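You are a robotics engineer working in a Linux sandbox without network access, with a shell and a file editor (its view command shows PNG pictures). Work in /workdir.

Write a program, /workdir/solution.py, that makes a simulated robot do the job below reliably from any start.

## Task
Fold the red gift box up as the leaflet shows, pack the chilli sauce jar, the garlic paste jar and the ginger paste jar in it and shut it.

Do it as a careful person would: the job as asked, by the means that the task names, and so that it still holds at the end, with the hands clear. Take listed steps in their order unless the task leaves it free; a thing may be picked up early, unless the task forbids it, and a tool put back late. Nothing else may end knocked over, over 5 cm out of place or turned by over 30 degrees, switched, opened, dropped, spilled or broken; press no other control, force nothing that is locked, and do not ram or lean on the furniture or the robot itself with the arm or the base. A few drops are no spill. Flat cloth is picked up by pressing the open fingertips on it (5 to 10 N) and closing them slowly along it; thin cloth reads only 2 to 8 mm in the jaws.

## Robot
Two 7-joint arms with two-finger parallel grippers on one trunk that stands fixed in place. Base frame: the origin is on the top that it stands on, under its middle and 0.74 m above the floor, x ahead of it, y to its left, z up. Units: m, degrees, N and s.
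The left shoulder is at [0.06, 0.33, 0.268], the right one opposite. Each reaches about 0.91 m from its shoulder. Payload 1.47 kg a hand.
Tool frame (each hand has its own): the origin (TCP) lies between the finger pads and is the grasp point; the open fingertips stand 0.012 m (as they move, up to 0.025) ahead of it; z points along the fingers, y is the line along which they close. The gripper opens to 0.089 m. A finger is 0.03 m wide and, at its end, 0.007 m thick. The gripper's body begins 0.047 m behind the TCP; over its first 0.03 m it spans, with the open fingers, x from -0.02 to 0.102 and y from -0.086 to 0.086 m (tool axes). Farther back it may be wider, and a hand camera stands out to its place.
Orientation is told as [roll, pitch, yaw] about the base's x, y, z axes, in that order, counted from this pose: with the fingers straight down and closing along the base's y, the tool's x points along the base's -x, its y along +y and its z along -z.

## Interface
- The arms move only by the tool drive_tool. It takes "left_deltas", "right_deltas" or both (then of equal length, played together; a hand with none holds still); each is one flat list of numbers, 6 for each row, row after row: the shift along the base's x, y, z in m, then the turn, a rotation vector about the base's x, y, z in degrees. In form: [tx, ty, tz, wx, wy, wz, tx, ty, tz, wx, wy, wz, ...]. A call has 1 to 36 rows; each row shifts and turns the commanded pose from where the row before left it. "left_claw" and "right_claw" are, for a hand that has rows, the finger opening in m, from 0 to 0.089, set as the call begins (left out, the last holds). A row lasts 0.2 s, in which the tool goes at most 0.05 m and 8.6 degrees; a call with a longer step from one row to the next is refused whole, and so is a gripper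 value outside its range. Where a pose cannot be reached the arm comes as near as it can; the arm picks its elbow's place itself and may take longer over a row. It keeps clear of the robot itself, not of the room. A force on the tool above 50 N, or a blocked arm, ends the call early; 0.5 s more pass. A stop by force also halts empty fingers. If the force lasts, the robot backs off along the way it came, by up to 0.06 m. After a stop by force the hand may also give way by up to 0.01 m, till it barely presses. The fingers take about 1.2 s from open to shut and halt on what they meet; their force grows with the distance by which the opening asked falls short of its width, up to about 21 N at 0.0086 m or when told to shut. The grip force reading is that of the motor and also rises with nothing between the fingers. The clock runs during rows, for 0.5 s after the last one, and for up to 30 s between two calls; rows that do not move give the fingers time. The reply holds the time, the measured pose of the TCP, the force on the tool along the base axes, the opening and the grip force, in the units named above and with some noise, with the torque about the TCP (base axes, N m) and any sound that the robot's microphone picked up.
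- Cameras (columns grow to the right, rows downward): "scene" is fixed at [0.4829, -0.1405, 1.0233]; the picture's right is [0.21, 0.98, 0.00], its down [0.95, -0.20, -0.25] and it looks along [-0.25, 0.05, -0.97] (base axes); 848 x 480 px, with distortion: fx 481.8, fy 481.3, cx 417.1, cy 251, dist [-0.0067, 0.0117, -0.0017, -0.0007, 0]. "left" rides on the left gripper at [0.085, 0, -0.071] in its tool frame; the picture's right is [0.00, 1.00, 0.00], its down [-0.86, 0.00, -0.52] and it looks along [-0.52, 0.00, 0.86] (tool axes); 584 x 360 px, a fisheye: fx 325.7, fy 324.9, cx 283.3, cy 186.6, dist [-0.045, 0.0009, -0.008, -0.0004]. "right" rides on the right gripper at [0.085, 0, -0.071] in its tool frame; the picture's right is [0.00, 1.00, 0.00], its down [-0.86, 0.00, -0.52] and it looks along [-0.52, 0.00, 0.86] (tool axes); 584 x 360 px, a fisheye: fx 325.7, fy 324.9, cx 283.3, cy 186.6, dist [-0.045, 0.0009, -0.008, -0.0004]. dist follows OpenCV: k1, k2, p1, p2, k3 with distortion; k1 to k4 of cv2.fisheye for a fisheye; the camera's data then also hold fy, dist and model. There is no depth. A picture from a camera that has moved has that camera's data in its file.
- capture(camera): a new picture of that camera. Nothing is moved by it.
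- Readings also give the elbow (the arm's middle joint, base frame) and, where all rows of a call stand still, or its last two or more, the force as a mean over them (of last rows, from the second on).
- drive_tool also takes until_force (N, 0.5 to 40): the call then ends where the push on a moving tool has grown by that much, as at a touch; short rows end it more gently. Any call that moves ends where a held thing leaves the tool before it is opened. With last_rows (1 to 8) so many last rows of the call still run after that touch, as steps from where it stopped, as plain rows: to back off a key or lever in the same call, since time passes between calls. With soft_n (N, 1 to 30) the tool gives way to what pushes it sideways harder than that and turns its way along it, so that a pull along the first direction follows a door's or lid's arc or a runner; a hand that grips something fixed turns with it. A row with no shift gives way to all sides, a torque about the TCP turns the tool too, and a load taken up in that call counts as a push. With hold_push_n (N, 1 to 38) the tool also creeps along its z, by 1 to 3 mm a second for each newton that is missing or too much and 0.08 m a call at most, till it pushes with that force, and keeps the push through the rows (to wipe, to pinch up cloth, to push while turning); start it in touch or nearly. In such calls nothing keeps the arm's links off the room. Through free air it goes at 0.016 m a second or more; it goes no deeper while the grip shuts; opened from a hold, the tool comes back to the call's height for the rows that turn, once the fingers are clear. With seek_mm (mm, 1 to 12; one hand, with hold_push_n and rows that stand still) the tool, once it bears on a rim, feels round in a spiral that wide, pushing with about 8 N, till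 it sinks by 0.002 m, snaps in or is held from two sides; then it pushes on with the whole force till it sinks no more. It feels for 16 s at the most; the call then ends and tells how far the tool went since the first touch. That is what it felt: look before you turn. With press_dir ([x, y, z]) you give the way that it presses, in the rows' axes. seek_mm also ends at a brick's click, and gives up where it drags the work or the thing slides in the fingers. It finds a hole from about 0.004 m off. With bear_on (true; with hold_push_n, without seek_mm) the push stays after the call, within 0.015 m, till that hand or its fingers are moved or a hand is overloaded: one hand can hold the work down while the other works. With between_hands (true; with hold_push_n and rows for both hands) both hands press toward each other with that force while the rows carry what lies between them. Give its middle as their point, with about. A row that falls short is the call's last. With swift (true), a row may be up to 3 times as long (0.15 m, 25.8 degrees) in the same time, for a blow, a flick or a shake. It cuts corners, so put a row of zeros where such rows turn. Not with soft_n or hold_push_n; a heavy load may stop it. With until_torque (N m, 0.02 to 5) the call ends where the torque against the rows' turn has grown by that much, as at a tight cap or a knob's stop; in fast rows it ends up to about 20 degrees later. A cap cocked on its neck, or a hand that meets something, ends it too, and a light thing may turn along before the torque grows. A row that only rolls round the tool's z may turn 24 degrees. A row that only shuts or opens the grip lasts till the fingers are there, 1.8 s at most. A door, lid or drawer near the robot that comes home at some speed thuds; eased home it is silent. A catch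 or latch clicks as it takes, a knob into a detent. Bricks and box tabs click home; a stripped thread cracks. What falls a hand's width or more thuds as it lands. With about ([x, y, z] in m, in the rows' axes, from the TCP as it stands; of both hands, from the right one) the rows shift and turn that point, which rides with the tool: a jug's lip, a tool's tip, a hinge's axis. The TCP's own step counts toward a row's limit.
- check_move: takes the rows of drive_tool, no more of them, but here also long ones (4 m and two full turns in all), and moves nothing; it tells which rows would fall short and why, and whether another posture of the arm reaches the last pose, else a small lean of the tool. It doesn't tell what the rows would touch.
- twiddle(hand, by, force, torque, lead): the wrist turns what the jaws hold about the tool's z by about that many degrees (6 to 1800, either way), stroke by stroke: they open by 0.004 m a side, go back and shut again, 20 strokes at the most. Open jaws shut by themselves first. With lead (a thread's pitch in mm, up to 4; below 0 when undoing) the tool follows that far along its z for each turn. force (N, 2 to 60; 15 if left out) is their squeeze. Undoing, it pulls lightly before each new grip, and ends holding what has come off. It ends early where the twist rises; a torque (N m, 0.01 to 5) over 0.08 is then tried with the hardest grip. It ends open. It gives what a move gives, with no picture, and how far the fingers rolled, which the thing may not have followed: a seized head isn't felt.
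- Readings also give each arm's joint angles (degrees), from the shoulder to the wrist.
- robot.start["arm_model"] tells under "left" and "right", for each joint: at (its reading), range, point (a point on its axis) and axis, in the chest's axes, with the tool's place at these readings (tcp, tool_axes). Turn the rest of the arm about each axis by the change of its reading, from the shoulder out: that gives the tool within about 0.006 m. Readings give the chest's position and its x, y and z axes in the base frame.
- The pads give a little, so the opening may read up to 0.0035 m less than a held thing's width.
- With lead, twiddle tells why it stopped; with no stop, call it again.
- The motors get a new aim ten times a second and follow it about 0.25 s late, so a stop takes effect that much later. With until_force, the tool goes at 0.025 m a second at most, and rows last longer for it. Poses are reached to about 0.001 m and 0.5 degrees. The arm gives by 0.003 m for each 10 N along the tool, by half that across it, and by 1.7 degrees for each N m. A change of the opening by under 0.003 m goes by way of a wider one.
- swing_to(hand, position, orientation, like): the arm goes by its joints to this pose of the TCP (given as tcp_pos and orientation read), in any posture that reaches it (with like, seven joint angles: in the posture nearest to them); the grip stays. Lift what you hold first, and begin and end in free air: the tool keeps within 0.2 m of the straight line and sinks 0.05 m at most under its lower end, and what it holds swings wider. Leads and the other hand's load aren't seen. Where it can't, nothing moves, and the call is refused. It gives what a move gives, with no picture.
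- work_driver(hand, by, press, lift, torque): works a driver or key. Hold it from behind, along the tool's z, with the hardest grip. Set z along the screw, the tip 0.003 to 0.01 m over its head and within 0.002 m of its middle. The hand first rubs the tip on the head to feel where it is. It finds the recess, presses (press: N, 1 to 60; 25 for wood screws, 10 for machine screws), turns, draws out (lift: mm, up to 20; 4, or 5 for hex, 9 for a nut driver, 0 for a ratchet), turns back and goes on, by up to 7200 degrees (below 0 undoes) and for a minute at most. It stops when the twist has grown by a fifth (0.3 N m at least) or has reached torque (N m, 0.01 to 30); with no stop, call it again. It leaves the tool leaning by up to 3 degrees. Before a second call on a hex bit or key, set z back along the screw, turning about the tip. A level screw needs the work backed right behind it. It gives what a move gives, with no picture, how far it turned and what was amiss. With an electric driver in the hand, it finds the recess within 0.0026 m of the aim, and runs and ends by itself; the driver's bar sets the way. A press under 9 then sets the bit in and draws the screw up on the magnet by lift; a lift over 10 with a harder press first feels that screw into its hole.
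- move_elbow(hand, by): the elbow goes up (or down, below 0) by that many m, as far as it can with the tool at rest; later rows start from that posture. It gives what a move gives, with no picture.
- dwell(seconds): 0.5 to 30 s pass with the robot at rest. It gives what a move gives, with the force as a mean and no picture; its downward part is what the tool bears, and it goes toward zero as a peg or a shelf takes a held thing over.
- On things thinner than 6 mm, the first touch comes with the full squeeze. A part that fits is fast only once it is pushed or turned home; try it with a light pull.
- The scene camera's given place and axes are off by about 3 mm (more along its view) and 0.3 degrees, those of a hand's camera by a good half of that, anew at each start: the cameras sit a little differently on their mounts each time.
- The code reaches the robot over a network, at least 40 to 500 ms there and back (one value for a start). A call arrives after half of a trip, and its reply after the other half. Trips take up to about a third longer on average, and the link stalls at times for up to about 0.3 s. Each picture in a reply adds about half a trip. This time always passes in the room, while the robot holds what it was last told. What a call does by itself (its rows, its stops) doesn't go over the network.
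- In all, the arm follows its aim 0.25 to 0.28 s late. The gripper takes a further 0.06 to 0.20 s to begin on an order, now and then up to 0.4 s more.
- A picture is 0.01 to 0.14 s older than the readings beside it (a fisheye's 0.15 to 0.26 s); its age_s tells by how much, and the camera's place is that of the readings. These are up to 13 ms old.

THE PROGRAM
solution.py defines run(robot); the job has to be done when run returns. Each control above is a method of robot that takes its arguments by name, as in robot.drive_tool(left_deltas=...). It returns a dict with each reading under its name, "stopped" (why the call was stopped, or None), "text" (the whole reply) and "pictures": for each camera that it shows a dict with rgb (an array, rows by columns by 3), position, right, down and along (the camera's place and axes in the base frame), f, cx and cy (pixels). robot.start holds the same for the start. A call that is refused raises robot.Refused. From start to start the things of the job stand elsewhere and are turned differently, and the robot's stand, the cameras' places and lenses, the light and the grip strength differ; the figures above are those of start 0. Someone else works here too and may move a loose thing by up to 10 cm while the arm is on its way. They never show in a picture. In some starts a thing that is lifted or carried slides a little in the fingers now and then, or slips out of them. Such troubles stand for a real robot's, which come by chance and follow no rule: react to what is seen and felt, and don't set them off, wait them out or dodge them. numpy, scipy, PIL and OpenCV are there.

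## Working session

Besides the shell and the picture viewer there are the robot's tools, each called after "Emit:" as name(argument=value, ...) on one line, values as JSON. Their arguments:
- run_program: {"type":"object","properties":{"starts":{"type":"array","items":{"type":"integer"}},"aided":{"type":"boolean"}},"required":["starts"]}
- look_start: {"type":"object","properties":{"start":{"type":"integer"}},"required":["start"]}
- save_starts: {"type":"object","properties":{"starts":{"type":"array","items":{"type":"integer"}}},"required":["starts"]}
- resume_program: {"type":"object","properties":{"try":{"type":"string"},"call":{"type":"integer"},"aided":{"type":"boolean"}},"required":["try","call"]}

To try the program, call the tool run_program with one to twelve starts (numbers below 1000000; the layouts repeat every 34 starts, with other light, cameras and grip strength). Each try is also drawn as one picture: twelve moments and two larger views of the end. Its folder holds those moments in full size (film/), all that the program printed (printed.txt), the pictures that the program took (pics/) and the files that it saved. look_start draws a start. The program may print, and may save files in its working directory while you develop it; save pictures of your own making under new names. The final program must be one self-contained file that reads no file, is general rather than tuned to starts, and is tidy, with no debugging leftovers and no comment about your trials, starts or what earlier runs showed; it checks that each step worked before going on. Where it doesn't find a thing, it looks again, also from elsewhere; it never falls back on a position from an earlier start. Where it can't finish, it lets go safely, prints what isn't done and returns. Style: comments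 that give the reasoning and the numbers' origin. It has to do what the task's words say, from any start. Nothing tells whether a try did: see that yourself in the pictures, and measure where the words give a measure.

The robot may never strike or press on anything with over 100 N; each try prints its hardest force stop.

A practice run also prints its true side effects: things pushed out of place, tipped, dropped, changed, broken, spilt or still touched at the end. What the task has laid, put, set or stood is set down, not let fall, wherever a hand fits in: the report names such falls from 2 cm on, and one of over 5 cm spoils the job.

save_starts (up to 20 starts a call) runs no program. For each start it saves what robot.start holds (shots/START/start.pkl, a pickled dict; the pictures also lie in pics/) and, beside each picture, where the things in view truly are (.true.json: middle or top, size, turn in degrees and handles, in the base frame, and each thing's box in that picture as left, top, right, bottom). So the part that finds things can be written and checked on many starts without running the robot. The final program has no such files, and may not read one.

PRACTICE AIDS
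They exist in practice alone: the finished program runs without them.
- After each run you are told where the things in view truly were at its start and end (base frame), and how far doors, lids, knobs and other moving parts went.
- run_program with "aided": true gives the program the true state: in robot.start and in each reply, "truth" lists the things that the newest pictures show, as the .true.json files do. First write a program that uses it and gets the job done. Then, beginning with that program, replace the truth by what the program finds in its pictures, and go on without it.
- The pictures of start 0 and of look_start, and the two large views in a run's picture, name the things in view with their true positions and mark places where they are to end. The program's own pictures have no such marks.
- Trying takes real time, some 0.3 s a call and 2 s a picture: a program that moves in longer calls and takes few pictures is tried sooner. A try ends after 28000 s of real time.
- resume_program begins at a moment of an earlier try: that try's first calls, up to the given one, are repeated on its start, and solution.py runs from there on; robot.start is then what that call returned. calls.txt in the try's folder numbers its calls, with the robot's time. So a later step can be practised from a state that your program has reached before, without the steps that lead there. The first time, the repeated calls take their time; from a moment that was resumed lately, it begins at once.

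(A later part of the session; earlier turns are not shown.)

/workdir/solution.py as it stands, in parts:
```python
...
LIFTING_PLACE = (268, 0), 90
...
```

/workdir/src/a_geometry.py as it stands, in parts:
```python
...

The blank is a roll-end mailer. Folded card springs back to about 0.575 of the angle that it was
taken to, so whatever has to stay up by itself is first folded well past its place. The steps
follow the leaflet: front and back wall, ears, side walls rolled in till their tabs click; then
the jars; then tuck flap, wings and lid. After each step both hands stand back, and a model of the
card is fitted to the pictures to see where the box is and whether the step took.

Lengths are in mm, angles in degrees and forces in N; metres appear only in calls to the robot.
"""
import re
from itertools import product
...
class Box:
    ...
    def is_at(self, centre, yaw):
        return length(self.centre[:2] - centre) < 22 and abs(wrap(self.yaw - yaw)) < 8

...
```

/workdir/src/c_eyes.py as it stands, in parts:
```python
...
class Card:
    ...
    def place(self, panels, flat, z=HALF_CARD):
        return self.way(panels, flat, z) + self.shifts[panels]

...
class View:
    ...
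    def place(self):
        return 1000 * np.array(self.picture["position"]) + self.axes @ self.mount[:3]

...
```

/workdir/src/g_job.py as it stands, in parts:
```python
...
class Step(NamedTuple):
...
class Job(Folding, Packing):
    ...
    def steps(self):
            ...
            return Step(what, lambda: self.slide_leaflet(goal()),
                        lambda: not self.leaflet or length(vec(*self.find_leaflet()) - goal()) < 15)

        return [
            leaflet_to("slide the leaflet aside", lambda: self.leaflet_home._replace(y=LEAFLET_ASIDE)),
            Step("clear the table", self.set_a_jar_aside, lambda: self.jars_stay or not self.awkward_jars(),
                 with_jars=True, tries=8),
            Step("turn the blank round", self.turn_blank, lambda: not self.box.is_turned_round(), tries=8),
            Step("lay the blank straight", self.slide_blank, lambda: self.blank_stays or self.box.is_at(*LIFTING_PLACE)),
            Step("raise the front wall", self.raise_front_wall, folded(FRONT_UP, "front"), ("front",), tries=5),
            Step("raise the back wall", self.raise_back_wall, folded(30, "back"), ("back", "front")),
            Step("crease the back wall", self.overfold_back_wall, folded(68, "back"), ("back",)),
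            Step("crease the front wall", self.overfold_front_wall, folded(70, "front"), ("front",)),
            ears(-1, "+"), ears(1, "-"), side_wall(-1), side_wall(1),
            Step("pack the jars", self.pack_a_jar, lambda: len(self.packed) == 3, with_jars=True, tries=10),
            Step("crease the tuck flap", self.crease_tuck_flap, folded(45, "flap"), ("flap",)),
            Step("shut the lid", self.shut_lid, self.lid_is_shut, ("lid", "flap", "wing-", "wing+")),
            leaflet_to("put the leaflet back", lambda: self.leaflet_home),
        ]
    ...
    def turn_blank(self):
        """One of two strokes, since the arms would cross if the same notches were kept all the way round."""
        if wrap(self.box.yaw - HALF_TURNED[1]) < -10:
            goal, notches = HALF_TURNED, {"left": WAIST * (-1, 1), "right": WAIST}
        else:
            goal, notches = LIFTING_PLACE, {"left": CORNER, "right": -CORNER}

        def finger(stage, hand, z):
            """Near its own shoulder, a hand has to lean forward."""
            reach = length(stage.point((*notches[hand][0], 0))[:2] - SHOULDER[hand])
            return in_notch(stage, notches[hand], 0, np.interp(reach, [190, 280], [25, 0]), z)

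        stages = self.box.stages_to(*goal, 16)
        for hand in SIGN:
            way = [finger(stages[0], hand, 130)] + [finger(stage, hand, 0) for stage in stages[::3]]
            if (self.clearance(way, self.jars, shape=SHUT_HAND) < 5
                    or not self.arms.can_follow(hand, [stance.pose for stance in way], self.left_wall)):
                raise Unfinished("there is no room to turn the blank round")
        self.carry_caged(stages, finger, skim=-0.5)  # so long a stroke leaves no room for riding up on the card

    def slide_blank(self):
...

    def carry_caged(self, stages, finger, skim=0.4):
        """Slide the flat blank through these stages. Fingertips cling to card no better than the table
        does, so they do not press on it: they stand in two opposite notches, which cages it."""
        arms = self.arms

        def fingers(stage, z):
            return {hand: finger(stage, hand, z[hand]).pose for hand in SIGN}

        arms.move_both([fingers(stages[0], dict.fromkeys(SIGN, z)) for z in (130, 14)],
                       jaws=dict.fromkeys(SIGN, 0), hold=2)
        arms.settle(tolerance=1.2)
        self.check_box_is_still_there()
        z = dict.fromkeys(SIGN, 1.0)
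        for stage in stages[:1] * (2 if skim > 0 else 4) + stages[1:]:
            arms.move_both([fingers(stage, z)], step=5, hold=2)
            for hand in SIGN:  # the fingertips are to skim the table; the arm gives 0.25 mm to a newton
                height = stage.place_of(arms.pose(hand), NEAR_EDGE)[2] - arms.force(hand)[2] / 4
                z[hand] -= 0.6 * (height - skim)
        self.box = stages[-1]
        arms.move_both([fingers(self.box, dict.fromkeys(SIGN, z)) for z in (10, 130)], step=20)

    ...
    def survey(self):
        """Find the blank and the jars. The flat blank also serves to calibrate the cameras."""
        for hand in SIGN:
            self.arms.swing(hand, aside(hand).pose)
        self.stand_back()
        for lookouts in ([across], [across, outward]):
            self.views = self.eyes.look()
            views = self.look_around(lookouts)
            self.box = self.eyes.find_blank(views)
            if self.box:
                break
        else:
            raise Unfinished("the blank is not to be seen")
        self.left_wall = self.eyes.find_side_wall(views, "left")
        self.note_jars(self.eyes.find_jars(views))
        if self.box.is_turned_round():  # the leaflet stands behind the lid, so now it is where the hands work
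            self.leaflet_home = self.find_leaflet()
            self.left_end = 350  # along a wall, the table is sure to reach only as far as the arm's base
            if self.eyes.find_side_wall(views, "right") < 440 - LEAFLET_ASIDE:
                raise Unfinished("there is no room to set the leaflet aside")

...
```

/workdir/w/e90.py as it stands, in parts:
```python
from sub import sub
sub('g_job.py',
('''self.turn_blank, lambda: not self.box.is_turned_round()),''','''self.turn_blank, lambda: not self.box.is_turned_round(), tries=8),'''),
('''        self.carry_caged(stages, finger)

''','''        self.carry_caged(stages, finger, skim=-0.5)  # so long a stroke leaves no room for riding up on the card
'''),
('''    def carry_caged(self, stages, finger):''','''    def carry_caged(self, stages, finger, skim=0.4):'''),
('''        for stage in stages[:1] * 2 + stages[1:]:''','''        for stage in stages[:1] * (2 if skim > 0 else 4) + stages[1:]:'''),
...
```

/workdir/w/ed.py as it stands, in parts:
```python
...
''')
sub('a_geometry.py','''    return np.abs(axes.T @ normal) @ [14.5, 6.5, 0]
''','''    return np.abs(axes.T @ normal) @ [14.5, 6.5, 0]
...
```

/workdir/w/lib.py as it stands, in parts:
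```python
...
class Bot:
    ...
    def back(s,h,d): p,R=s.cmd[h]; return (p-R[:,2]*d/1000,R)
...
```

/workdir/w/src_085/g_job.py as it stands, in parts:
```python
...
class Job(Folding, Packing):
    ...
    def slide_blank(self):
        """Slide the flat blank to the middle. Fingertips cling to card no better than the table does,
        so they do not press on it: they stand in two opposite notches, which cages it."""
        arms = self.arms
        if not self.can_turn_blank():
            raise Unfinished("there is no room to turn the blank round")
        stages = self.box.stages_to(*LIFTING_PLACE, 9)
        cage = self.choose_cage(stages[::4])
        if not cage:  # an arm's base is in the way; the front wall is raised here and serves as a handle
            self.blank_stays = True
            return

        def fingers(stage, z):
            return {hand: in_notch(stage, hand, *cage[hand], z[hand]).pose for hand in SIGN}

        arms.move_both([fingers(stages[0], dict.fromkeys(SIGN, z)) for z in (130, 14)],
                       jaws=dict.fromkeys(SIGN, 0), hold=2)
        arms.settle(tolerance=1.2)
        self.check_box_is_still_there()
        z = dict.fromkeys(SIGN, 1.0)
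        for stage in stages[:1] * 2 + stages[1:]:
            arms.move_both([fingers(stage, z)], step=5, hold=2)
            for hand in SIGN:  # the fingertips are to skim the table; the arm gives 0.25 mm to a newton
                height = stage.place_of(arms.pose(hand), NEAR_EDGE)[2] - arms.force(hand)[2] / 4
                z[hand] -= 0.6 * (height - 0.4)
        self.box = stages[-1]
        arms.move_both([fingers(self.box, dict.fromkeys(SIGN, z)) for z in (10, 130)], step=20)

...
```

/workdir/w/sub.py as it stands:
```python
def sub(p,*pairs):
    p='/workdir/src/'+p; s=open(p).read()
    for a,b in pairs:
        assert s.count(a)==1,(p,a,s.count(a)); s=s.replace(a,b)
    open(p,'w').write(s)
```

```bash
cd /workdir && cat > w/e91.py <<'E'
from sub import sub
sub('g_job.py',
('''        self.carry_caged(stages, finger, skim=-0.5)  # so long a stroke leaves no room for riding up on the card
''','''        self.carry_caged(stages, finger)
'''),
('''    def carry_caged(self, stages, finger, skim=0.4):''','''    def carry_caged(self, stages, finger):'''),
('''stages[:1] * (2 if skim > 0 else 4) +''','''stages[:1] * 2 +'''),
('''(height - skim)''','''(height - 0.4)'''),
('''            self.left_end = 350  # along a wall, the table is sure to reach only as far as the arm's base
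''','''            self.left_end = 350  # the table is sure to reach only as far as the left arm's base
'''),
('''self.blank_stays or self.box.is_at(*LIFTING_PLACE)),
''','''self.blank_stays or self.box.is_at(*LIFTING_PLACE)),
'''),
)
sub('a_geometry.py',
('''The blank is a roll-end mailer. Folded card springs back to about 0.575 of the angle that it was
taken to, so whatever has to stay up by itself is first folded well past its place. The steps
follow the leaflet: front and back wall, ears, side walls rolled in till their tabs click; then
the jars; then tuck flap, wings and lid. After each step both hands stand back, and a model of the
card is fitted to the pictures to see where the box is and whether the step took.
''','''The blank is a roll-end mailer. Folded card springs back to about 0.575 of the angle that it was
taken to, so whatever has to stay up by itself is first folded well past its place. The steps
follow the leaflet: front and back wall, ears, side walls rolled in till their tabs click; then
the jars; then tuck flap, wings and lid. After each step both hands stand back, and a model of the
card is fitted to the pictures to see where the box is and whether the step took.

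Before that, jars that are in the way are set aside, and the blank is slid to the middle with its
lid towards the robot. If the leaflet stands where the hands work, it is slid aside and put back.
'''))
E
cd w && python3 e91.py && cd .. && ./build.py final && awk 'length>120{print FILENAME": "FNR": "length}' solution.py; python3 -m pyflakes solution.py 2>&1 | head; diff <(cat w/final_085.py) solution.py | grep -c '^[<>]'; cat src/c_eyes.py
```

```text
solution.py: 749: 124
solution.py: 883: 125
solution.py: 1993: 121
python3.13: No module named pyflakes
186
# ------------------------------------------------------------------------------------------------
# Seeing
# ------------------------------------------------------------------------------------------------

JAR_RADIUS, JAR_HEIGHT = 23.0, 40.0
ANYWHERE = 400  # a search that reaches this far covers the table
# Redness is log(red / green), which shade hardly changes: card 0.6 to 0.9, table and cut edges 0.1 to 0.3.
RED = 0.47
LID_FRAME = [(-76, 130.6), (76, 130.6), (76, 219.4), (-76, 219.4)]  # a gold line on the lid's outside
# How far a camera may sit off its given place and axes, as the robot's description tells.
MOUNT_ERROR = {"left": [1.8] * 3 + [0.18] * 3, "right": [1.8] * 3 + [0.18] * 3, "scene": [3] * 3 + [0.3] * 3}
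FOLD_RANGE = {"front": (0, 110), "back": (0, 110), "lid": (-10, 100), "flap": (-10, 110),
              "front ear": (-35, 125), "back ear": (-35, 125), "wing": (-10, 100)}


def edge_points(outline, spacing):
    """Points round a convex outline, and the outward normal at each."""
    corners = np.array(outline, float)
    points, normals = [], []
    for a, b in zip(corners, np.roll(corners, -1, axis=0)):
        normal = unit(vec(b[1] - a[1], a[0] - b[0]))
        count = max(1, int(length(b - a) / spacing))
        points += [a + (b - a) * (k + 0.5) / count for k in range(count)]
        normals += [normal * np.sign(normal @ (a - corners.mean(axis=0)))] * count
    return np.array(points), np.array(normals)


class Blank:
    """Sample points of the flat blank, each with the number of its panel."""

    def __init__(self):
        self.names = list(PANELS)
        self.sides = [edge_points(panel.outline, np.inf) for panel in PANELS.values()]
        rims = [edge_points(panel.outline, 8) for panel in PANELS.values()]
        rim, outward = (np.vstack(part) for part in zip(*rims))
        panel = np.concatenate([[k] * len(points) for k, (points, _) in enumerate(rims)])
        frame, off_frame = edge_points(LID_FRAME, 8)
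        # Red may end at the rim of the top (face 1), at that of the underside, and at either side of the frame.
        self.edge = np.vstack([rim, rim, frame - off_frame / 2, frame + off_frame / 2])
        self.outward = np.vstack([outward, outward, off_frame, -off_frame])
        self.edge_panel = np.r_[panel, panel, [self.names.index("lid")] * 2 * len(frame)]
        self.edge_face = np.where(np.arange(len(self.edge)) < len(rim), 1.0, -1.0)
        self.is_print = np.arange(len(self.edge)) >= 2 * len(rim)
        self.is_cut = self.panel_at(self.edge + self.outward) < 0  # and not a crease
        grid = np.mgrid[-231:232:21, -110:290:20].reshape(2, -1).T.astype(float)
        self.faces = grid[self.panel_at(grid) >= 0]
        self.face_panel = self.panel_at(self.faces)
        # carries[j, k]: panel k turns with the crease of panel j
        self.carries = np.eye(len(PANELS), dtype=bool)
        for k, panel in enumerate(PANELS.values()):
            if panel.parent:
                self.carries[:, k] |= self.carries[:, self.names.index(panel.parent)]

    def covers(self, k, points):
        middles, normals = self.sides[k]
        return (points @ normals.T <= (middles * normals).sum(axis=1)).all(axis=1)

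    def panel_at(self, points):
        return np.max([np.where(self.covers(k, points), k, -1) for k in range(len(self.names))], axis=0)


BLANK = Blank()


class Card:
    """The blank as it is placed and folded, in the base frame."""

    def __init__(self, centre, yaw, folds):
        turn, places = rotation(UP * yaw), panel_places(folds)
        self.turns = np.array([turn @ places[name][0] for name in PANELS])
        self.shifts = np.array([centre + turn @ places[name][1] for name in PANELS])

    def way(self, panels, flat, z=0.0):
        return np.einsum("nij,nj->ni", self.turns[panels], np.c_[flat, np.broadcast_to(z, len(flat))])

    def place(self, panels, flat, z=HALF_CARD):
        return self.way(panels, flat, z) + self.shifts[panels]

    def first_hit(self, eye, points):
        """Where each line of sight first meets card, as a share of the way to its point; or inf."""
        nearest = np.full(len(points), np.inf)
        for k, (turn, shift) in enumerate(zip(self.turns, self.shifts)):
            start, rays = (eye - shift) @ turn, (points - eye) @ turn
            share = (HALF_CARD - start[2]) / np.where(rays[:, 2] == 0, 1e-9, rays[:, 2])
            hit = (share > 0) & BLANK.covers(k, start[:2] + share[:, None] * rays[:, :2])
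            nearest = np.where(hit, np.minimum(nearest, share), nearest)
        return nearest

    def edges(self, view):
        """The places at which this camera should see red end: at the box's outline, and on both
        sides of a brown cut edge or a gold line. Gives their panels, points and one pixel's step off the red."""
        panels, face = BLANK.edge_panel, BLANK.edge_face
        points = self.place(panels, BLANK.edge, HALF_CARD * (1 + face))
        outward, normal = self.way(panels, BLANK.outward), self.turns[panels, :, 2] * face[:, None]
        rays = points - view.place
        across = unit(np.cross(np.cross(outward, normal), rays))
        pixel = length(rays) / view.picture["f"]
        cut_width = -2 * HALF_CARD * dot(normal, across) / pixel
        shows_cut = BLANK.is_cut & (dot(outward, rays) < 0) & (abs(cut_width) > 1.3)
        steps = across * (pixel * np.sign(np.where(shows_cut, cut_width, dot(outward, across))))[:, None]
        keep = np.flatnonzero((shows_cut | (dot(normal, rays) < 0)) & (view.read(view.usable, points) > 0.99))
        at, inside, outside = np.split(self.first_hit(view.place, np.vstack(
            [points[keep] + k * steps[keep] for k in (0, -3, 4)])), 3)
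        ends = (shows_cut | BLANK.is_print)[keep] | np.isinf(outside)
        keep = keep[(at > 1 - 3 / length(rays[keep])) & np.isfinite(inside) & ends]
        return panels[keep], points[keep], steps[keep]


class View:
    """One picture and its camera."""

    def __init__(self, camera, picture, mount, hidden_by=()):
        self.camera, self.picture, self.mount = camera, picture, mount
        self.colours = np.log(cv2.GaussianBlur(picture["rgb"].astype(np.float32), (0, 0), 0.6) + 6)
        self.redness = self.colours[..., 0] - self.colours[..., 1]
        blind = (picture["rgb"].max(axis=2) < 3).astype(np.uint8)  # beyond the lens's circle
        for corners in hidden_by:
            cv2.fillConvexPoly(blind, cv2.convexHull(self.project(corners).astype(np.int32)), 1)
        self.usable = 1 - cv2.dilate(blind, np.ones((7, 7), np.uint8)).astype(np.float32)

    @property
    def place(self):
        return 1000 * np.array(self.picture["position"]) + self.axes @ self.mount[:3]

    @property
    def axes(self):
        return np.column_stack([self.picture[k] for k in ("right", "down", "along")]) @ rotation(self.mount[3:])

    def project(self, points):
        picture, k = self.picture, self.picture["dist"]
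        x, y, z = np.moveaxis((points - self.place) @ self.axes, -1, 0)
        radius = np.hypot(x, y) + 1e-9
        angle = np.minimum(np.arctan2(radius, z), 1.35)
        if picture["model"] == "fisheye":
            a, b = (angle * np.polyval([*k[::-1], 1], angle ** 2) * c / radius for c in (x, y))
        else:
            x, y = (np.tan(np.minimum(angle, 1)) * c / radius for c in (x, y))
            r2 = x * x + y * y
            scale = np.polyval([k[4], k[1], k[0], 1], r2)
            a = x * scale + 2 * k[2] * x * y + k[3] * (r2 + 2 * x * x)
            b = y * scale + 2 * k[3] * x * y + k[2] * (r2 + 2 * y * y)
        return np.stack([picture["cx"] + picture["f"] * a, picture["cy"] + picture["fy"] * b], axis=-1)

    def read(self, image, points):
        """The image's values at these points of the room; 0 outside the picture."""
        pixels = np.atleast_2d(self.project(points)).astype(np.float32)
        if not pixels.size:
            return np.zeros(points.shape[:-1])
        values = cv2.remap(image, pixels.reshape(-1, pixels.shape[-2], 2), None, cv2.INTER_LINEAR)
        return values.reshape(points.shape[:-1] + image.shape[2:])

    def find_edges(self, points, steps, reach):
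        """How many pixels off each point red ends, within `reach`, and how sharply: 0 to 1."""
        offsets = np.arange(-reach - 2, reach + 2.1, 0.5)
        lines = points[:, None] + offsets[:, None] * steps[:, None]
        # Three lines side by side even out the dashes of the corrugation.
        along = np.cross(steps, unit(points - self.place))[:, None]
        profile = np.mean([self.read(self.redness, lines + k * along) for k in (-2, 0, 2)], axis=0)
        usable = self.read(self.usable, lines) > 0.99
        drop = (profile[:, 2:-6] - profile[:, 6:-2]) * (profile[:, :-8] > RED) * usable[:, :-8] * usable[:, 8:]
        offsets = offsets[4:-4]
        best = np.argmax(np.minimum(drop, 0.25) + drop / 4 - 0.12 * (offsets / reach) ** 2, axis=1)
        near = np.maximum(drop, 0) ** 2 * (abs(offsets - offsets[best, None]) < 1.6) + 1e-12
        return near @ offsets / near.sum(axis=1), np.clip((drop[np.arange(len(drop)), best] - 0.05) / 0.12, 0, 1)


def finger_corners(pose, width):
    """The corners of the fingers and their links, which hide the middle of the hand's own picture."""
    def block(*ranges):
        return pose.place + np.array(np.meshgrid(*ranges)).reshape(3, -1).T @ pose.axes.T

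    links = np.interp(width, [0, 89], [50, 86])
    return [corners for s in (1, -1) for corners in (
        block((-15, 15), (s * width / 2, s * (width / 2 + 12)), (-25, 24)),
        np.vstack([block((-15, 15), (s * width / 2, s * (width / 2 + 20)), (-15,)),
                   block((-15, 15), (0, s * links), (-50,))]))]


class Eyes:
    def __init__(self, robot, arms):
        self.robot, self.arms = robot, arms
        self.mounts = {camera: np.zeros(6) for camera in MOUNT_ERROR}  # shift and turn, in its own axes

    def look(self, cameras=("left", "right", "scene")):
        return [View(camera, self.robot.capture(camera=camera)["pictures"][camera], self.mounts[camera],
                     finger_corners(self.arms.pose(camera), self.arms.width(camera)) if camera in SIGN else ())
                for camera in cameras]

    # --- the box ---------------------------------------------------------------------------------

    def fit(self, box, views, reaches, ignored=(), mounts=False):
        """Shift, turn and fold the model till its edges lie on those in the pictures (Gauss-Newton).
        Returns the number of edge points in view and the share of them that was found."""
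        loose = [name for name in PANELS if name.rstrip("+-") in FOLD_RANGE and abs(box.folds[name]) > 3
                 and not ("ear" in name and box.folds["outer" + name[-1]] > 45)]
        cameras = list(MOUNT_ERROR) if mounts else []
        spread = vec(40, 40, 15, *[6] * len(loose), *[e for camera in cameras for e in MOUNT_ERROR[camera]])
        gone = np.zeros(len(spread))
        unseen = BLANK.carries[[BLANK.names.index(name) for name in ignored]].any(axis=0)
        for reach in reaches:
            card = Card(box.centre, box.yaw, box.folds)
            matrix, pull, found = np.diag(spread ** -2), -gone / spread ** 2, []
            for view in views:
                panels, points, steps = card.edges(view)
                panels, points, steps = (a[~unseen[panels]] for a in (panels, points, steps))
                if not len(panels):
                    continue
                offsets, sharpness = view.find_edges(points, steps, reach)
                slopes = self.slopes(card, box, view, panels, points, steps, loose, cameras)
                # Neighbouring points err together, so each counts as if it were 2 pixels off.
                weights = sharpness / (1 + (offsets / (0.3 * reach)) ** 2) / 2 ** 2
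                matrix += slopes.T @ (slopes * weights[:, None])
                pull += slopes.T @ (offsets * weights)
                found += list((sharpness > 0.5) & (abs(offsets) < 2))
            change = np.linalg.solve(matrix, pull)
            gone += change
            box.centre, box.yaw = box.centre + vec(*change[:2], 0), box.yaw + change[2]
            for name, turn in zip(loose, change[3:]):
                box.folds[name] += turn
            for camera, part in zip(cameras, change[3 + len(loose):].reshape(-1, 6)):
                self.mounts[camera] += part
        return len(found), np.mean(found) if found else 0.0

    @staticmethod
    def slopes(card, box, view, panels, points, steps, loose, cameras):
        """How many pixels each edge point moves for one mm or degree of each unknown."""
        per_mm = steps / dot(steps, steps)[:, None]

        def turning(axis, about):
            return np.radians(dot(np.cross(axis, points - about), per_mm))

        columns = [per_mm[:, 0], per_mm[:, 1], turning(UP, box.centre)]
        for name in loose:
            k, panel = BLANK.names.index(name), PANELS[name]
            columns.append(turning(card.way([k], [panel.axis]), card.place([k], [panel.hinge]))
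                           * BLANK.carries[k, panels])
        for camera in cameras:
            own = -1.0 * (camera == view.camera)
            columns += [own * per_mm @ axis for axis in view.axes.T]
            columns += [own * turning(axis, view.place) for axis in view.axes.T]
        return np.column_stack(columns)

    @staticmethod
    def evidence(card, views):
        """Edges that are found speak for a model; missing ones, and card where nothing is red, against it."""
        total = 0.0
        for view in views:
            _, points, steps = card.edges(view)
            if len(points):
                total += (view.find_edges(points, steps, 2.5)[1] - 0.4).sum()
            faces = card.place(BLANK.face_panel, BLANK.faces)
            total -= ((view.read(view.redness, faces) < RED) * view.read(view.usable, faces)).sum()
        return total

    def refine(self, box, views, unsure):
        """Refine a place that is known to some 10 mm; unsure folds are tried over their whole range."""
        self.fit(box, views, (14, 14, 9, 6), ignored=unsure)
        for name in unsure:
            least, most = FOLD_RANGE[name.rstrip("+-")]
            # The lid's far end moves fast, so the creases that carry it are tried in finer steps.
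            angles = np.arange(least, most + 1, 2 if name in ("back", "lid") else 4)
            # Where the pictures do not tell, as for a flap inside the box, the expected angle wins.
            box.folds[name] = max(angles, key=lambda angle: self.evidence(
                Card(box.centre, box.yaw, {**box.folds, name: angle}), views) - abs(angle - box.folds[name]) / 15)
        return self.fit(box, views, (9, 6, 4, 3, 3))

    @staticmethod
    def search(box, views, reach, turn, spacing=6):
        """The likeliest places for the box within this reach and turn of its last one: those at which
        most of the model falls on red, and little of it beside."""
        faces = Card(np.zeros(3), 0, box.folds).place(BLANK.face_panel, BLANK.faces)
        levels = np.round(faces[:, 2] / 12).astype(int)
        margin = 330 // spacing  # no part of the blank is farther from its middle
        size = 2 * (reach // spacing)
        x, y = (np.mgrid[:size + 2 * margin, :size + 2 * margin] - margin - size / 2) * spacing + box.centre[:2, None, None]
        red = {}
        for level in set(levels):
            points = np.stack([x, y, np.full(x.shape, max(12 * level, 3))], axis=-1)
            red[level] = sum(np.where(view.read(view.redness, points) > RED, 1, -2)
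                             * view.read(view.usable, points) for view in views).astype(np.float32)
        found = []
        for yaw in box.yaw + np.arange(-turn, turn, 3):
            cells = np.round(faces @ rotation(UP * yaw)[:2].T / spacing).astype(int) + margin
            score = sum(red[level][i:i + size, j:j + size] for (i, j), level in zip(cells, levels))
            i, j = np.add(np.unravel_index(score.argmax(), score.shape), margin)
            found.append((score.max(), x[i, j], y[i, j], yaw))
        boxes = []
        for _, *centre, yaw in sorted(found, reverse=True):
            if all(abs(wrap(yaw - other.yaw)) > 7 for other in boxes):
                boxes.append(Box(centre, yaw, box.folds))
        return boxes[:5]

    def locate(self, box, views, unsure=(), reach=130, turn=45):
        """Bring the box up to date: look where it was, and round about if it fits badly there.
        Returns whether it was found; a true fit finds 0.7 to 0.95 of the model's edges."""
        close_views = [view for view in views if view.camera in SIGN]
        fits = []

        def fits_well(trial):
            count, share = self.refine(trial, close_views, unsure)
            if count > 40 and share > 0.55:
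                fits.append((self.evidence(Card(trial.centre, trial.yaw, trial.folds), close_views), trial))
            return count > 60 and share > 0.8

        if not fits_well(Box(box.centre, box.yaw, box.folds)):
            any(map(fits_well, self.search(box, views, reach, turn)))
        if fits:
            _, best = max(fits, key=lambda fit: fit[0])
            box.centre, box.yaw, box.folds = best.centre, best.yaw, best.folds
        return bool(fits)

    def find_blank(self, views):
        """The flat blank, or None. Seen from several sides, it shows how each camera really sits
        on its mount; only with that do the edges fit in all pictures at once."""
        def share_found(box):
            for mount in self.mounts.values():
                mount[:] = 0
            self.fit(box, views, (14, 14, 9))
            self.fit(box, views, (8, 6, 4, 3, 3, 3), mounts=True)
            return self.fit(box, [view for view in views if view.camera in SIGN], (3,))[1]

        best = max(self.search(Box((250, 0), 90), views, ANYWHERE, 180), key=share_found)
        return best if share_found(best) > 0.5 else None

    def has_moved(self, box, views):
        """Whether the pictures fit the box much better at a place over 7 mm from where it is thought to be."""
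        there = Box(box.centre, box.yaw, box.folds)
        if not self.locate(there, views):
            return False
        views = [view for view in views if view.camera in SIGN]
        gain = (self.evidence(Card(there.centre, there.yaw, there.folds), views)
                - self.evidence(Card(box.centre, box.yaw, there.folds), views))
        return gain > 15 and length(there.centre - box.centre) + 2 * abs(there.yaw - box.yaw) > 7

    @staticmethod
    def find_side_wall(views, hand):
        """How far out the wall on this hand's side is: 13 beyond where the wood's warm colour ends."""
        view = max((view for view in views if view.camera == hand), key=lambda view: SIGN[hand] * view.place[1])
        x, y = np.mgrid[120:280:4, 440:760:4]
        colours = view.read(view.colours, np.stack([x, SIGN[hand] * y, 0 * x], axis=-1))
        warmth = np.median(colours[..., 0] - colours[..., 2], axis=0)
        pale = warmth < np.median(warmth[:15]) - 0.13
        # With less than 530 there would be no room for the arm itself.
        return max(530, 13 + min(y[0, pale], default=760))

    @staticmethod
    def find_leaflet(view):
        """A leaflet that stands ahead, or None. Seen from the front, the first thing that is paler than
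        the wood is the white margin along its foot."""
        def on_a_line(angle):
            depth = foot @ heading(angle)
            near = abs(depth - depth[:, None]) < 2
            return foot[near[near.sum(axis=1).argmax()]]

        grid = np.moveaxis(np.mgrid[370:560:2, -440:320:3, 0:1], 0, -1)[:, :, 0]
        colours = view.read(view.colours, grid)
        warmth = colours[..., 0] - colours[..., 2]
        pale = (warmth < np.median(warmth[:5]) - 0.25) & (view.read(view.usable, grid) > 0.99)
        foot = grid[pale.argmax(axis=0), np.arange(grid.shape[1])][pale.any(axis=0)]
        if len(foot) < 30:
            return None
        line = max(map(on_a_line, np.arange(-20, 20, 0.5)), key=len)
        line = max(np.split(line, 1 + np.flatnonzero(np.diff(line[:, 1]) > 20)), key=len)
        if len(line) < 30:
            return None
        slope, x = np.polyfit(line[:, 1] - line[-1, 1], line[:, 0], 1)
        return Leaflet(x, line[-1, 1], -np.degrees(np.arctan(slope)))

    # --- the jars --------------------------------------------------------------------------------

    @staticmethod
    def lid_likeness(view, grid, spacing, spared=2):
        """Above 1 where a jar's lid is: a pale label, 15 in radius and with dark lettering, in a ring
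        and a gold rim that are darker and warmer all round, but for `spared` of sixteen sectors."""
        def around(image, radius):
            return np.array([cv2.warpAffine(image, np.c_[np.eye(2), radius / spacing * heading(angle)[:2]],
                                            image.shape[::-1]) for angle in np.arange(0, 360, 22.5)])

        colours = view.read(view.colours, grid)
        blue, warmth = colours[..., 2], colours[..., 0] - colours[..., 2]
        label = cv2.morphologyEx(blue, cv2.MORPH_CLOSE, np.ones((int(9 / spacing) | 1,) * 2))
        darker = around(label, 11) - np.min([around(blue, r) for r in (21, 23, 25)], axis=0)
        warmer = np.max([around(warmth, r) for r in (18, 21)], axis=0) - around(warmth, 11).mean(axis=0)
        lettering = cv2.GaussianBlur(label - blue, (0, 0), 5 / spacing)
        in_view = around(view.read(view.usable, grid), 17).min(axis=0) > 0.99
        return in_view * np.min([np.sort(darker, axis=0)[spared] / 0.35, np.sort(warmer, axis=0)[spared + 1] / 0.09,
                                 lettering / 0.02], axis=0)

    @staticmethod
    def lid_middle(view, rough):
        """The point near this one round which the label's rings are most even, and how uneven they are
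        beyond what their own contrast makes of a slanting view."""
        middles = rough + np.mgrid[-7:7.1:0.7, -7:7.1:0.7, 0:1].reshape(3, -1).T
        rings = np.arange(12, 21)[:, None, None] * [heading(angle) for angle in range(0, 360, 15)]
        blue = view.read(view.colours, middles[:, None] + rings.reshape(-1, 3))[..., 2]
        blue = blue.reshape(-1, *rings.shape[:2])
        unevenness = blue.std(axis=2).mean(axis=1)
        best = unevenness.argmin()
        return middles[best, :2], unevenness[best] - blue[best].mean(axis=1).std() / 2

    def find_jars(self, views, near=None):
        """The places (x, y) of up to three jars, the surest first; or, with `near`, the nearest first."""
        spacing = 2.0
        low, high = ((-150, -760), (480, 760)) if near is None else (near - 130, near + 130)
        x, y = np.mgrid[low[0]:high[0]:spacing, low[1]:high[1]:spacing]
        grid = np.stack([x, y, np.full(x.shape, JAR_HEIGHT)], axis=-1)
        # Where a jar is expected, less will do: a hand that leans far sees the lid almost edge-on,
        # and its far rim against the arm's white base.
        spared, least_likeness, least_steepness, most_unevenness = (2, 1, 0.42, 0.08) if near is None else (6, 0.7, 0.3, 0.3)
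        sightings = []
        for view in views:
            likeness = self.lid_likeness(view, grid, spacing, spared)
            peaks = (likeness > least_likeness) & (likeness == cv2.dilate(likeness, np.ones((21, 21))))
            for rough, score in zip(grid[peaks], likeness[peaks]):
                place, unevenness = self.lid_middle(view, rough)
                ray = view.place - rough
                steepness = ray[2] / length(ray)
                blur = length(ray) / view.picture["f"] / steepness  # mm of the lid in one pixel
                # The label on a jar's side is pale and lettered too, but not round.
                if steepness > least_steepness and unevenness < most_unevenness:
                    behind = place - ray[:2] * 0.7 * JAR_HEIGHT / ray[2]
                    sightings.append((min(score, 2) / blur, place, blur ** -4, behind))
        jars = []
        for _, place, _, behind in sorted(sightings, key=lambda sighting: -sighting[0]):
            # If the line of sight goes on into a surer jar, it may still be that jar's side.
            if all(length(place - other) > 2 * JAR_RADIUS - 4 and length(behind - other) > JAR_RADIUS + 4
                   for _, other in jars):
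                scores, places, weights, _ = zip(*[s for s in sightings if length(s[1] - place) < 18])
                jars.append((sum(scores), np.average(places, axis=0, weights=weights)))
        jars.sort(key=lambda jar: -jar[0] if near is None else length(jar[1] - near))
        return [place for _, place in jars[:3]]
```

```bash
cd /workdir && cat > w/e92.py <<'E'
from sub import sub
sub('c_eyes.py',
('''        x, y = (np.mgrid[:size + 2 * margin, :size + 2 * margin] - margin - size / 2) * spacing + box.centre[:2, None, None]
''','''        plan = np.mgrid[:size + 2 * margin, :size + 2 * margin] - margin - size / 2
        x, y = plan * spacing + box.centre[:2, None, None]
'''),
('''        spared, least_likeness, least_steepness, most_unevenness = (2, 1, 0.42, 0.08) if near is None else (6, 0.7, 0.3, 0.3)
''','''        spared, least_likeness, least_steepness, most_unevenness = (
            (2, 1, 0.42, 0.08) if near is None else (6, 0.7, 0.3, 0.3))
'''))
sub('g_job.py',
('''            Step("lay the blank straight", self.slide_blank, lambda: self.blank_stays or self.box.is_at(*LIFTING_PLACE)),
''','''            Step("lay the blank straight", self.slide_blank,
                 lambda: self.blank_stays or self.box.is_at(*LIFTING_PLACE)),
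'''))
E
cd w && python3 e92.py && cd .. && ./build.py final && awk 'length>120{print FILENAME": "FNR": "length}' solution.py; diff w/final_085.py solution.py | head -260; grep -n -i -E "start [0-9]|trial|debug|open\(|earlier run" solution.py
```

```text
8a9,11
> Before that, jars that are in the way are set aside, and the blank is slid to the middle with its
> lid towards the robot. If the leaflet stands where the hands work, it is slid aside and put back.
> 
221a225,227
>     def is_turned_round(self):
>         return abs(wrap(self.yaw - 90)) > 75
> 
245a252,271
> class Leaflet(NamedTuple):
>     """A board on a stand, 420 wide and 297 long, which leans back by 27 towards `angle`.
>     (x, y) is the left end of its foot."""
>     x: float
>     y: float
>     angle: float
> 
>     @property
>     def axes(self):
>         """Along its foot to the left, up the board, and out of its face."""
>         left, up = heading(self.angle + 90), heading(self.angle) * sin(27) + UP * cos(27)
>         return np.column_stack([left, up, np.cross(up, left)])
> 
>     @property
>     def grip(self):
>         """On its left edge, so high up that the push goes through the middle of the stand."""
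>         left, up, _ = self.axes.T
>         return Pose(vec(self.x, self.y, 0) + 210 * up - 10 * left, tool_axes(left * cos(10) + up * sin(10), up))
> 
> 
723c749,750
<         x, y = (np.mgrid[:size + 2 * margin, :size + 2 * margin] - margin - size / 2) * spacing + box.centre[:2, None, None]
---
>         plan = np.mgrid[:size + 2 * margin, :size + 2 * margin] - margin - size / 2
>         x, y = plan * spacing + box.centre[:2, None, None]
784,786c811,813
<     def find_left_wall(views):
<         """The y of the wall at the table's left end, 13 beyond where the wood's warm colour ends."""
<         view = max((view for view in views if view.camera == "left"), key=lambda view: view.place[1])
---
>     def find_side_wall(views, hand):
>         """How far out the wall on this hand's side is: 13 beyond where the wood's warm colour ends."""
>         view = max((view for view in views if view.camera == hand), key=lambda view: SIGN[hand] * view.place[1])
788c815
<         colours = view.read(view.colours, np.stack([x, y, 0 * x], axis=-1))
---
>         colours = view.read(view.colours, np.stack([x, SIGN[hand] * y, 0 * x], axis=-1))
793a821,843
>     @staticmethod
>     def find_leaflet(view):
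>         """A leaflet that stands ahead, or None. Seen from the front, the first thing that is paler than
>         the wood is the white margin along its foot."""
>         def on_a_line(angle):
>             depth = foot @ heading(angle)
>             near = abs(depth - depth[:, None]) < 2
>             return foot[near[near.sum(axis=1).argmax()]]
> 
>         grid = np.moveaxis(np.mgrid[370:560:2, -440:320:3, 0:1], 0, -1)[:, :, 0]
>         colours = view.read(view.colours, grid)
>         warmth = colours[..., 0] - colours[..., 2]
>         pale = (warmth < np.median(warmth[:5]) - 0.25) & (view.read(view.usable, grid) > 0.99)
>         foot = grid[pale.argmax(axis=0), np.arange(grid.shape[1])][pale.any(axis=0)]
>         if len(foot) < 30:
>             return None
>         line = max(map(on_a_line, np.arange(-20, 20, 0.5)), key=len)
>         line = max(np.split(line, 1 + np.flatnonzero(np.diff(line[:, 1]) > 20)), key=len)
>         if len(line) < 30:
>             return None
>         slope, x = np.polyfit(line[:, 1] - line[-1, 1], line[:, 0], 1)
>         return Leaflet(x, line[-1, 1], -np.degrees(np.arctan(slope)))
> 
834c884,885
<         spared, least_likeness, least_steepness, most_unevenness = (2, 1, 0.42, 0.08) if near is None else (6, 0.7, 0.3, 0.3)
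---
>         spared, least_likeness, least_steepness, most_unevenness = (
>             (2, 1, 0.42, 0.08) if near is None else (6, 0.7, 0.3, 0.3))
930a982
>         self.leaflet = None  # known only where it stands ahead of the robot
991a1044
> HALF_TURNED = (320, 0), -10  # on the way round, for a blank whose lid points away from the robot
995d1047
< PACKING_PLACE = (255, 0), 90
1013a1066,1070
>     @property
>     def packing_place(self):
>         """At the lid's wings the hands reach 400 ahead; behind a leaflet's stand, at 656, is the wall."""
>         return (232 if self.leaflet else 255, 0), 90
> 
1350c1407
<             self.slide_box(helper, *PACKING_PLACE)
---
>             self.slide_box(helper, *self.packing_place)
1453c1510
<         self.slide_box(helper, *PACKING_PLACE)
---
>         self.slide_box(helper, *self.packing_place)
1640c1697,1698
<         self.left_wall, self.right_end = 530.0, -440.0
---
>         self.left_wall = 530.0
>         self.left_end, self.right_end = np.inf, -440.0  # of the table
1679a1738,1740
>         if self.leaflet:
>             local = (points - vec(self.leaflet.x, self.leaflet.y, 0)) @ self.leaflet.axes
>             gaps.append(gap_to_block(local, vec(-420, -20, -200), vec(0, 297, 0)))
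1736c1797,1799
<         for stage in box.stages_to(*LIFTING_PLACE, 10) + Box(*LIFTING_PLACE).stages_to((BACK_WALL_X, 40), 90, 4):
---
>         stages = box.stages_to(*HALF_TURNED, 10) if box.is_turned_round() else [box]
>         stages += stages[-1].stages_to(*LIFTING_PLACE, 10)
>         for stage in stages + stages[-1].stages_to((BACK_WALL_X, 40), 90, 4):
1744c1807
<             if (place[1] < self.right_end or self.in_the_way(place)
---
>             if (not self.right_end <= place[1] < self.left_end or self.in_the_way(place)
1880,1884c1943,1951
< def in_notch(box, hand, end, tilt, inward, z=0.0):
<     """Shut fingers in the corner between the side flap and the back (end = 1) or front (-1) ear.
<     The camera points to the box's front, less `inward`; what is lower than the card stays 4 clear of it."""
<     stance = Stance(0, 0, 0, box.yaw - 90 - SIGN[hand] * inward, tilt)
<     axes, away = stance.pose.axes, vec(SIGN[hand], end)
---
> # Notches in the blank's outline: the point where two edges meet, and the normals of these edges.
> CORNER = np.array([(147.3, 57.5), (1, 0), (0, 1)])  # between side flap and back ear
> WAIST = np.array([(107.5, 125), (0.782, -0.623), (0.484, 0.875)])  # between back ear and wing
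> LEAFLET_ASIDE = -270  # y of its left end: clear of the turning blank and of the hands
> 
> 
> def in_notch(box, notch, azimuth, tilt, z=0.0):
>     """Shut fingers in a notch; what is lower than the card stays 4 clear of it."""
>     axes, normals = Stance(0, 0, 0, azimuth, tilt).pose.axes, notch[1:]
1886,1887c1953,1959
<     place = away * (vec(147.3, 57.5) + 4 - (sole[:, :2] * away).min(axis=0))
<     return Stance(*box.put((*place, z), axes, NEAR_EDGE).place, stance.azimuth, tilt)
---
>     place = notch[0] + np.linalg.solve(normals, 4 - (sole[:, :2] @ normals.T).min(axis=0))
>     return Stance(*box.put((*place, z), axes, NEAR_EDGE).place, azimuth, tilt)
> 
> 
> def in_corner(box, hand, end, tilt, inward, z=0.0):
>     """At the back (end = 1) or front (-1) ear. The camera points to the box's front, less `inward`."""
>     return in_notch(box, CORNER * (SIGN[hand], end), box.yaw - 90 - SIGN[hand] * inward, tilt, z)
1900a1973
>     leaflet_home = None
1912a1986,1989
>         def leaflet_to(what, goal):
>             return Step(what, lambda: self.slide_leaflet(goal()),
>                         lambda: not self.leaflet or length(vec(*self.find_leaflet()) - goal()) < 15)
> 
1913a1991
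>             leaflet_to("slide the leaflet aside", lambda: self.leaflet_home._replace(y=LEAFLET_ASIDE)),
1916c1994,1996
<             Step("lay the blank straight", self.slide_blank, lambda: self.blank_stays or self.box.is_at(*LIFTING_PLACE)),
---
>             Step("turn the blank round", self.turn_blank, lambda: not self.box.is_turned_round(), tries=8),
>             Step("lay the blank straight", self.slide_blank,
>                  lambda: self.blank_stays or self.box.is_at(*LIFTING_PLACE)),
1924a2005
>             leaflet_to("put the leaflet back", lambda: self.leaflet_home),
1926a2008,2050
>     def find_leaflet(self):
>         self.views = []
>         for _ in range(2):
>             for leaflet in filter(None, map(self.eyes.find_leaflet, self.look_around([across])[-2:])):
>                 self.leaflet = leaflet
>                 return leaflet
>         raise Unfinished("the leaflet is not to be seen")
> 
>     def slide_leaflet(self, goal):
>         arms, first, last = self.arms, self.leaflet.grip, goal.grip
>         arms.move({"left": [aside("left").pose], "right": [aside("right").pose, outward("right").pose]})
>         way_in = [first.drawn_back(130).shifted(40 * UP), first.drawn_back(60)]
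>         if not arms.can_follow("left", way_in + [first, last], self.left_wall):
>             raise Unfinished("the leaflet is out of reach")
>         arms.go("left", *way_in, jaws=50, hold=2)
>         if not arms.go("left", first, step=15, touch=4):
>             raise Trouble("a finger landed on the leaflet")
>         arms.pinch("left", 0.5, 10, "leaflet")
>         if not arms.go("left", last, touch=15):
>             raise Trouble("the leaflet has met something")
>         arms.go("left", jaws=40, hold=4)
>         arms.go("left", last.drawn_back(60), last.drawn_back(130).shifted(40 * UP), aside("left").pose)
> 
>     def turn_blank(self):
>         """One of two strokes, since the arms would cross if the same notches were kept all the way round."""
>         if wrap(self.box.yaw - HALF_TURNED[1]) < -10:
>             goal, notches = HALF_TURNED, {"left": WAIST * (-1, 1), "right": WAIST}
>         else:
>             goal, notches = LIFTING_PLACE, {"left": CORNER, "right": -CORNER}
> 
>         def finger(stage, hand, z):
>             """Near its own shoulder, a hand has to lean forward."""
>             reach = length(stage.point((*notches[hand][0], 0))[:2] - SHOULDER[hand])
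>             return in_notch(stage, notches[hand], 0, np.interp(reach, [190, 280], [25, 0]), z)
> 
>         stages = self.box.stages_to(*goal, 16)
>         for hand in SIGN:
>             way = [finger(stages[0], hand, 130)] + [finger(stage, hand, 0) for stage in stages[::3]]
>             if (self.clearance(way, self.jars, shape=SHUT_HAND) < 5
>                     or not self.arms.can_follow(hand, [stance.pose for stance in way], self.left_wall)):
>                 raise Unfinished("there is no room to turn the blank round")
>         self.carry_caged(stages, finger)
> 
1928,1932d2051
<         """Slide the flat blank to the middle. Fingertips cling to card no better than the table does,
<         so they do not press on it: they stand in two opposite notches, which cages it."""
<         arms = self.arms
<         if not self.can_turn_blank():
<             raise Unfinished("there is no room to turn the blank round")
1935c2054,2056
<         if not cage:  # an arm's base is in the way; the front wall is raised here and serves as a handle
---
>         if cage:
>             self.carry_caged(stages, lambda stage, hand, z: in_corner(stage, hand, *cage[hand], z))
>         else:  # an arm's base is in the way; the front wall is raised here and serves as a handle
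1937c2058,2062
<             return
---
> 
>     def carry_caged(self, stages, finger):
>         """Slide the flat blank through these stages. Fingertips cling to card no better than the table
>         does, so they do not press on it: they stand in two opposite notches, which cages it."""
>         arms = self.arms
1940c2065
<             return {hand: in_notch(stage, hand, *cage[hand], z[hand]).pose for hand in SIGN}
---
>             return {hand: finger(stage, hand, z[hand]).pose for hand in SIGN}
1955,1957d2079
<     def can_turn_blank(self):
<         return abs(wrap(self.box.yaw - LIFTING_PLACE[1])) < 75
< 
1959c2081
<         """For either hand the arguments of in_notch(), such that it is at ease and clear all the way; or None."""
---
>         """For either hand the arguments of in_corner(), such that it is at ease and clear all the way; or None."""
1964c2086
<                 way = [in_notch(stage, hand, end, tilt, inward) for stage in stages]
---
>                 way = [in_corner(stage, hand, end, tilt, inward) for stage in stages]
1999c2121
<         self.left_wall = self.eyes.find_left_wall(views)
---
>         self.left_wall = self.eyes.find_side_wall(views, "left")
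2000a2123,2127
>         if self.box.is_turned_round():  # the leaflet stands behind the lid, so now it is where the hands work
>             self.leaflet_home = self.find_leaflet()
>             self.left_end = 350  # the table is sure to reach only as far as the left arm's base
>             if self.eyes.find_side_wall(views, "right") < 440 - LEAFLET_ASIDE:
>                 raise Unfinished("there is no room to set the leaflet aside")
774:        def fits_well(trial):
775:            count, share = self.refine(trial, close_views, unsure)
777:                fits.append((self.evidence(Card(trial.centre, trial.yaw, trial.folds), close_views), trial))
```

```bash
cd /workdir && cp solution.py w/final_089.py && rm -rf w/src_089 && cp -r src w/src_089
```

```text
(no output)
```

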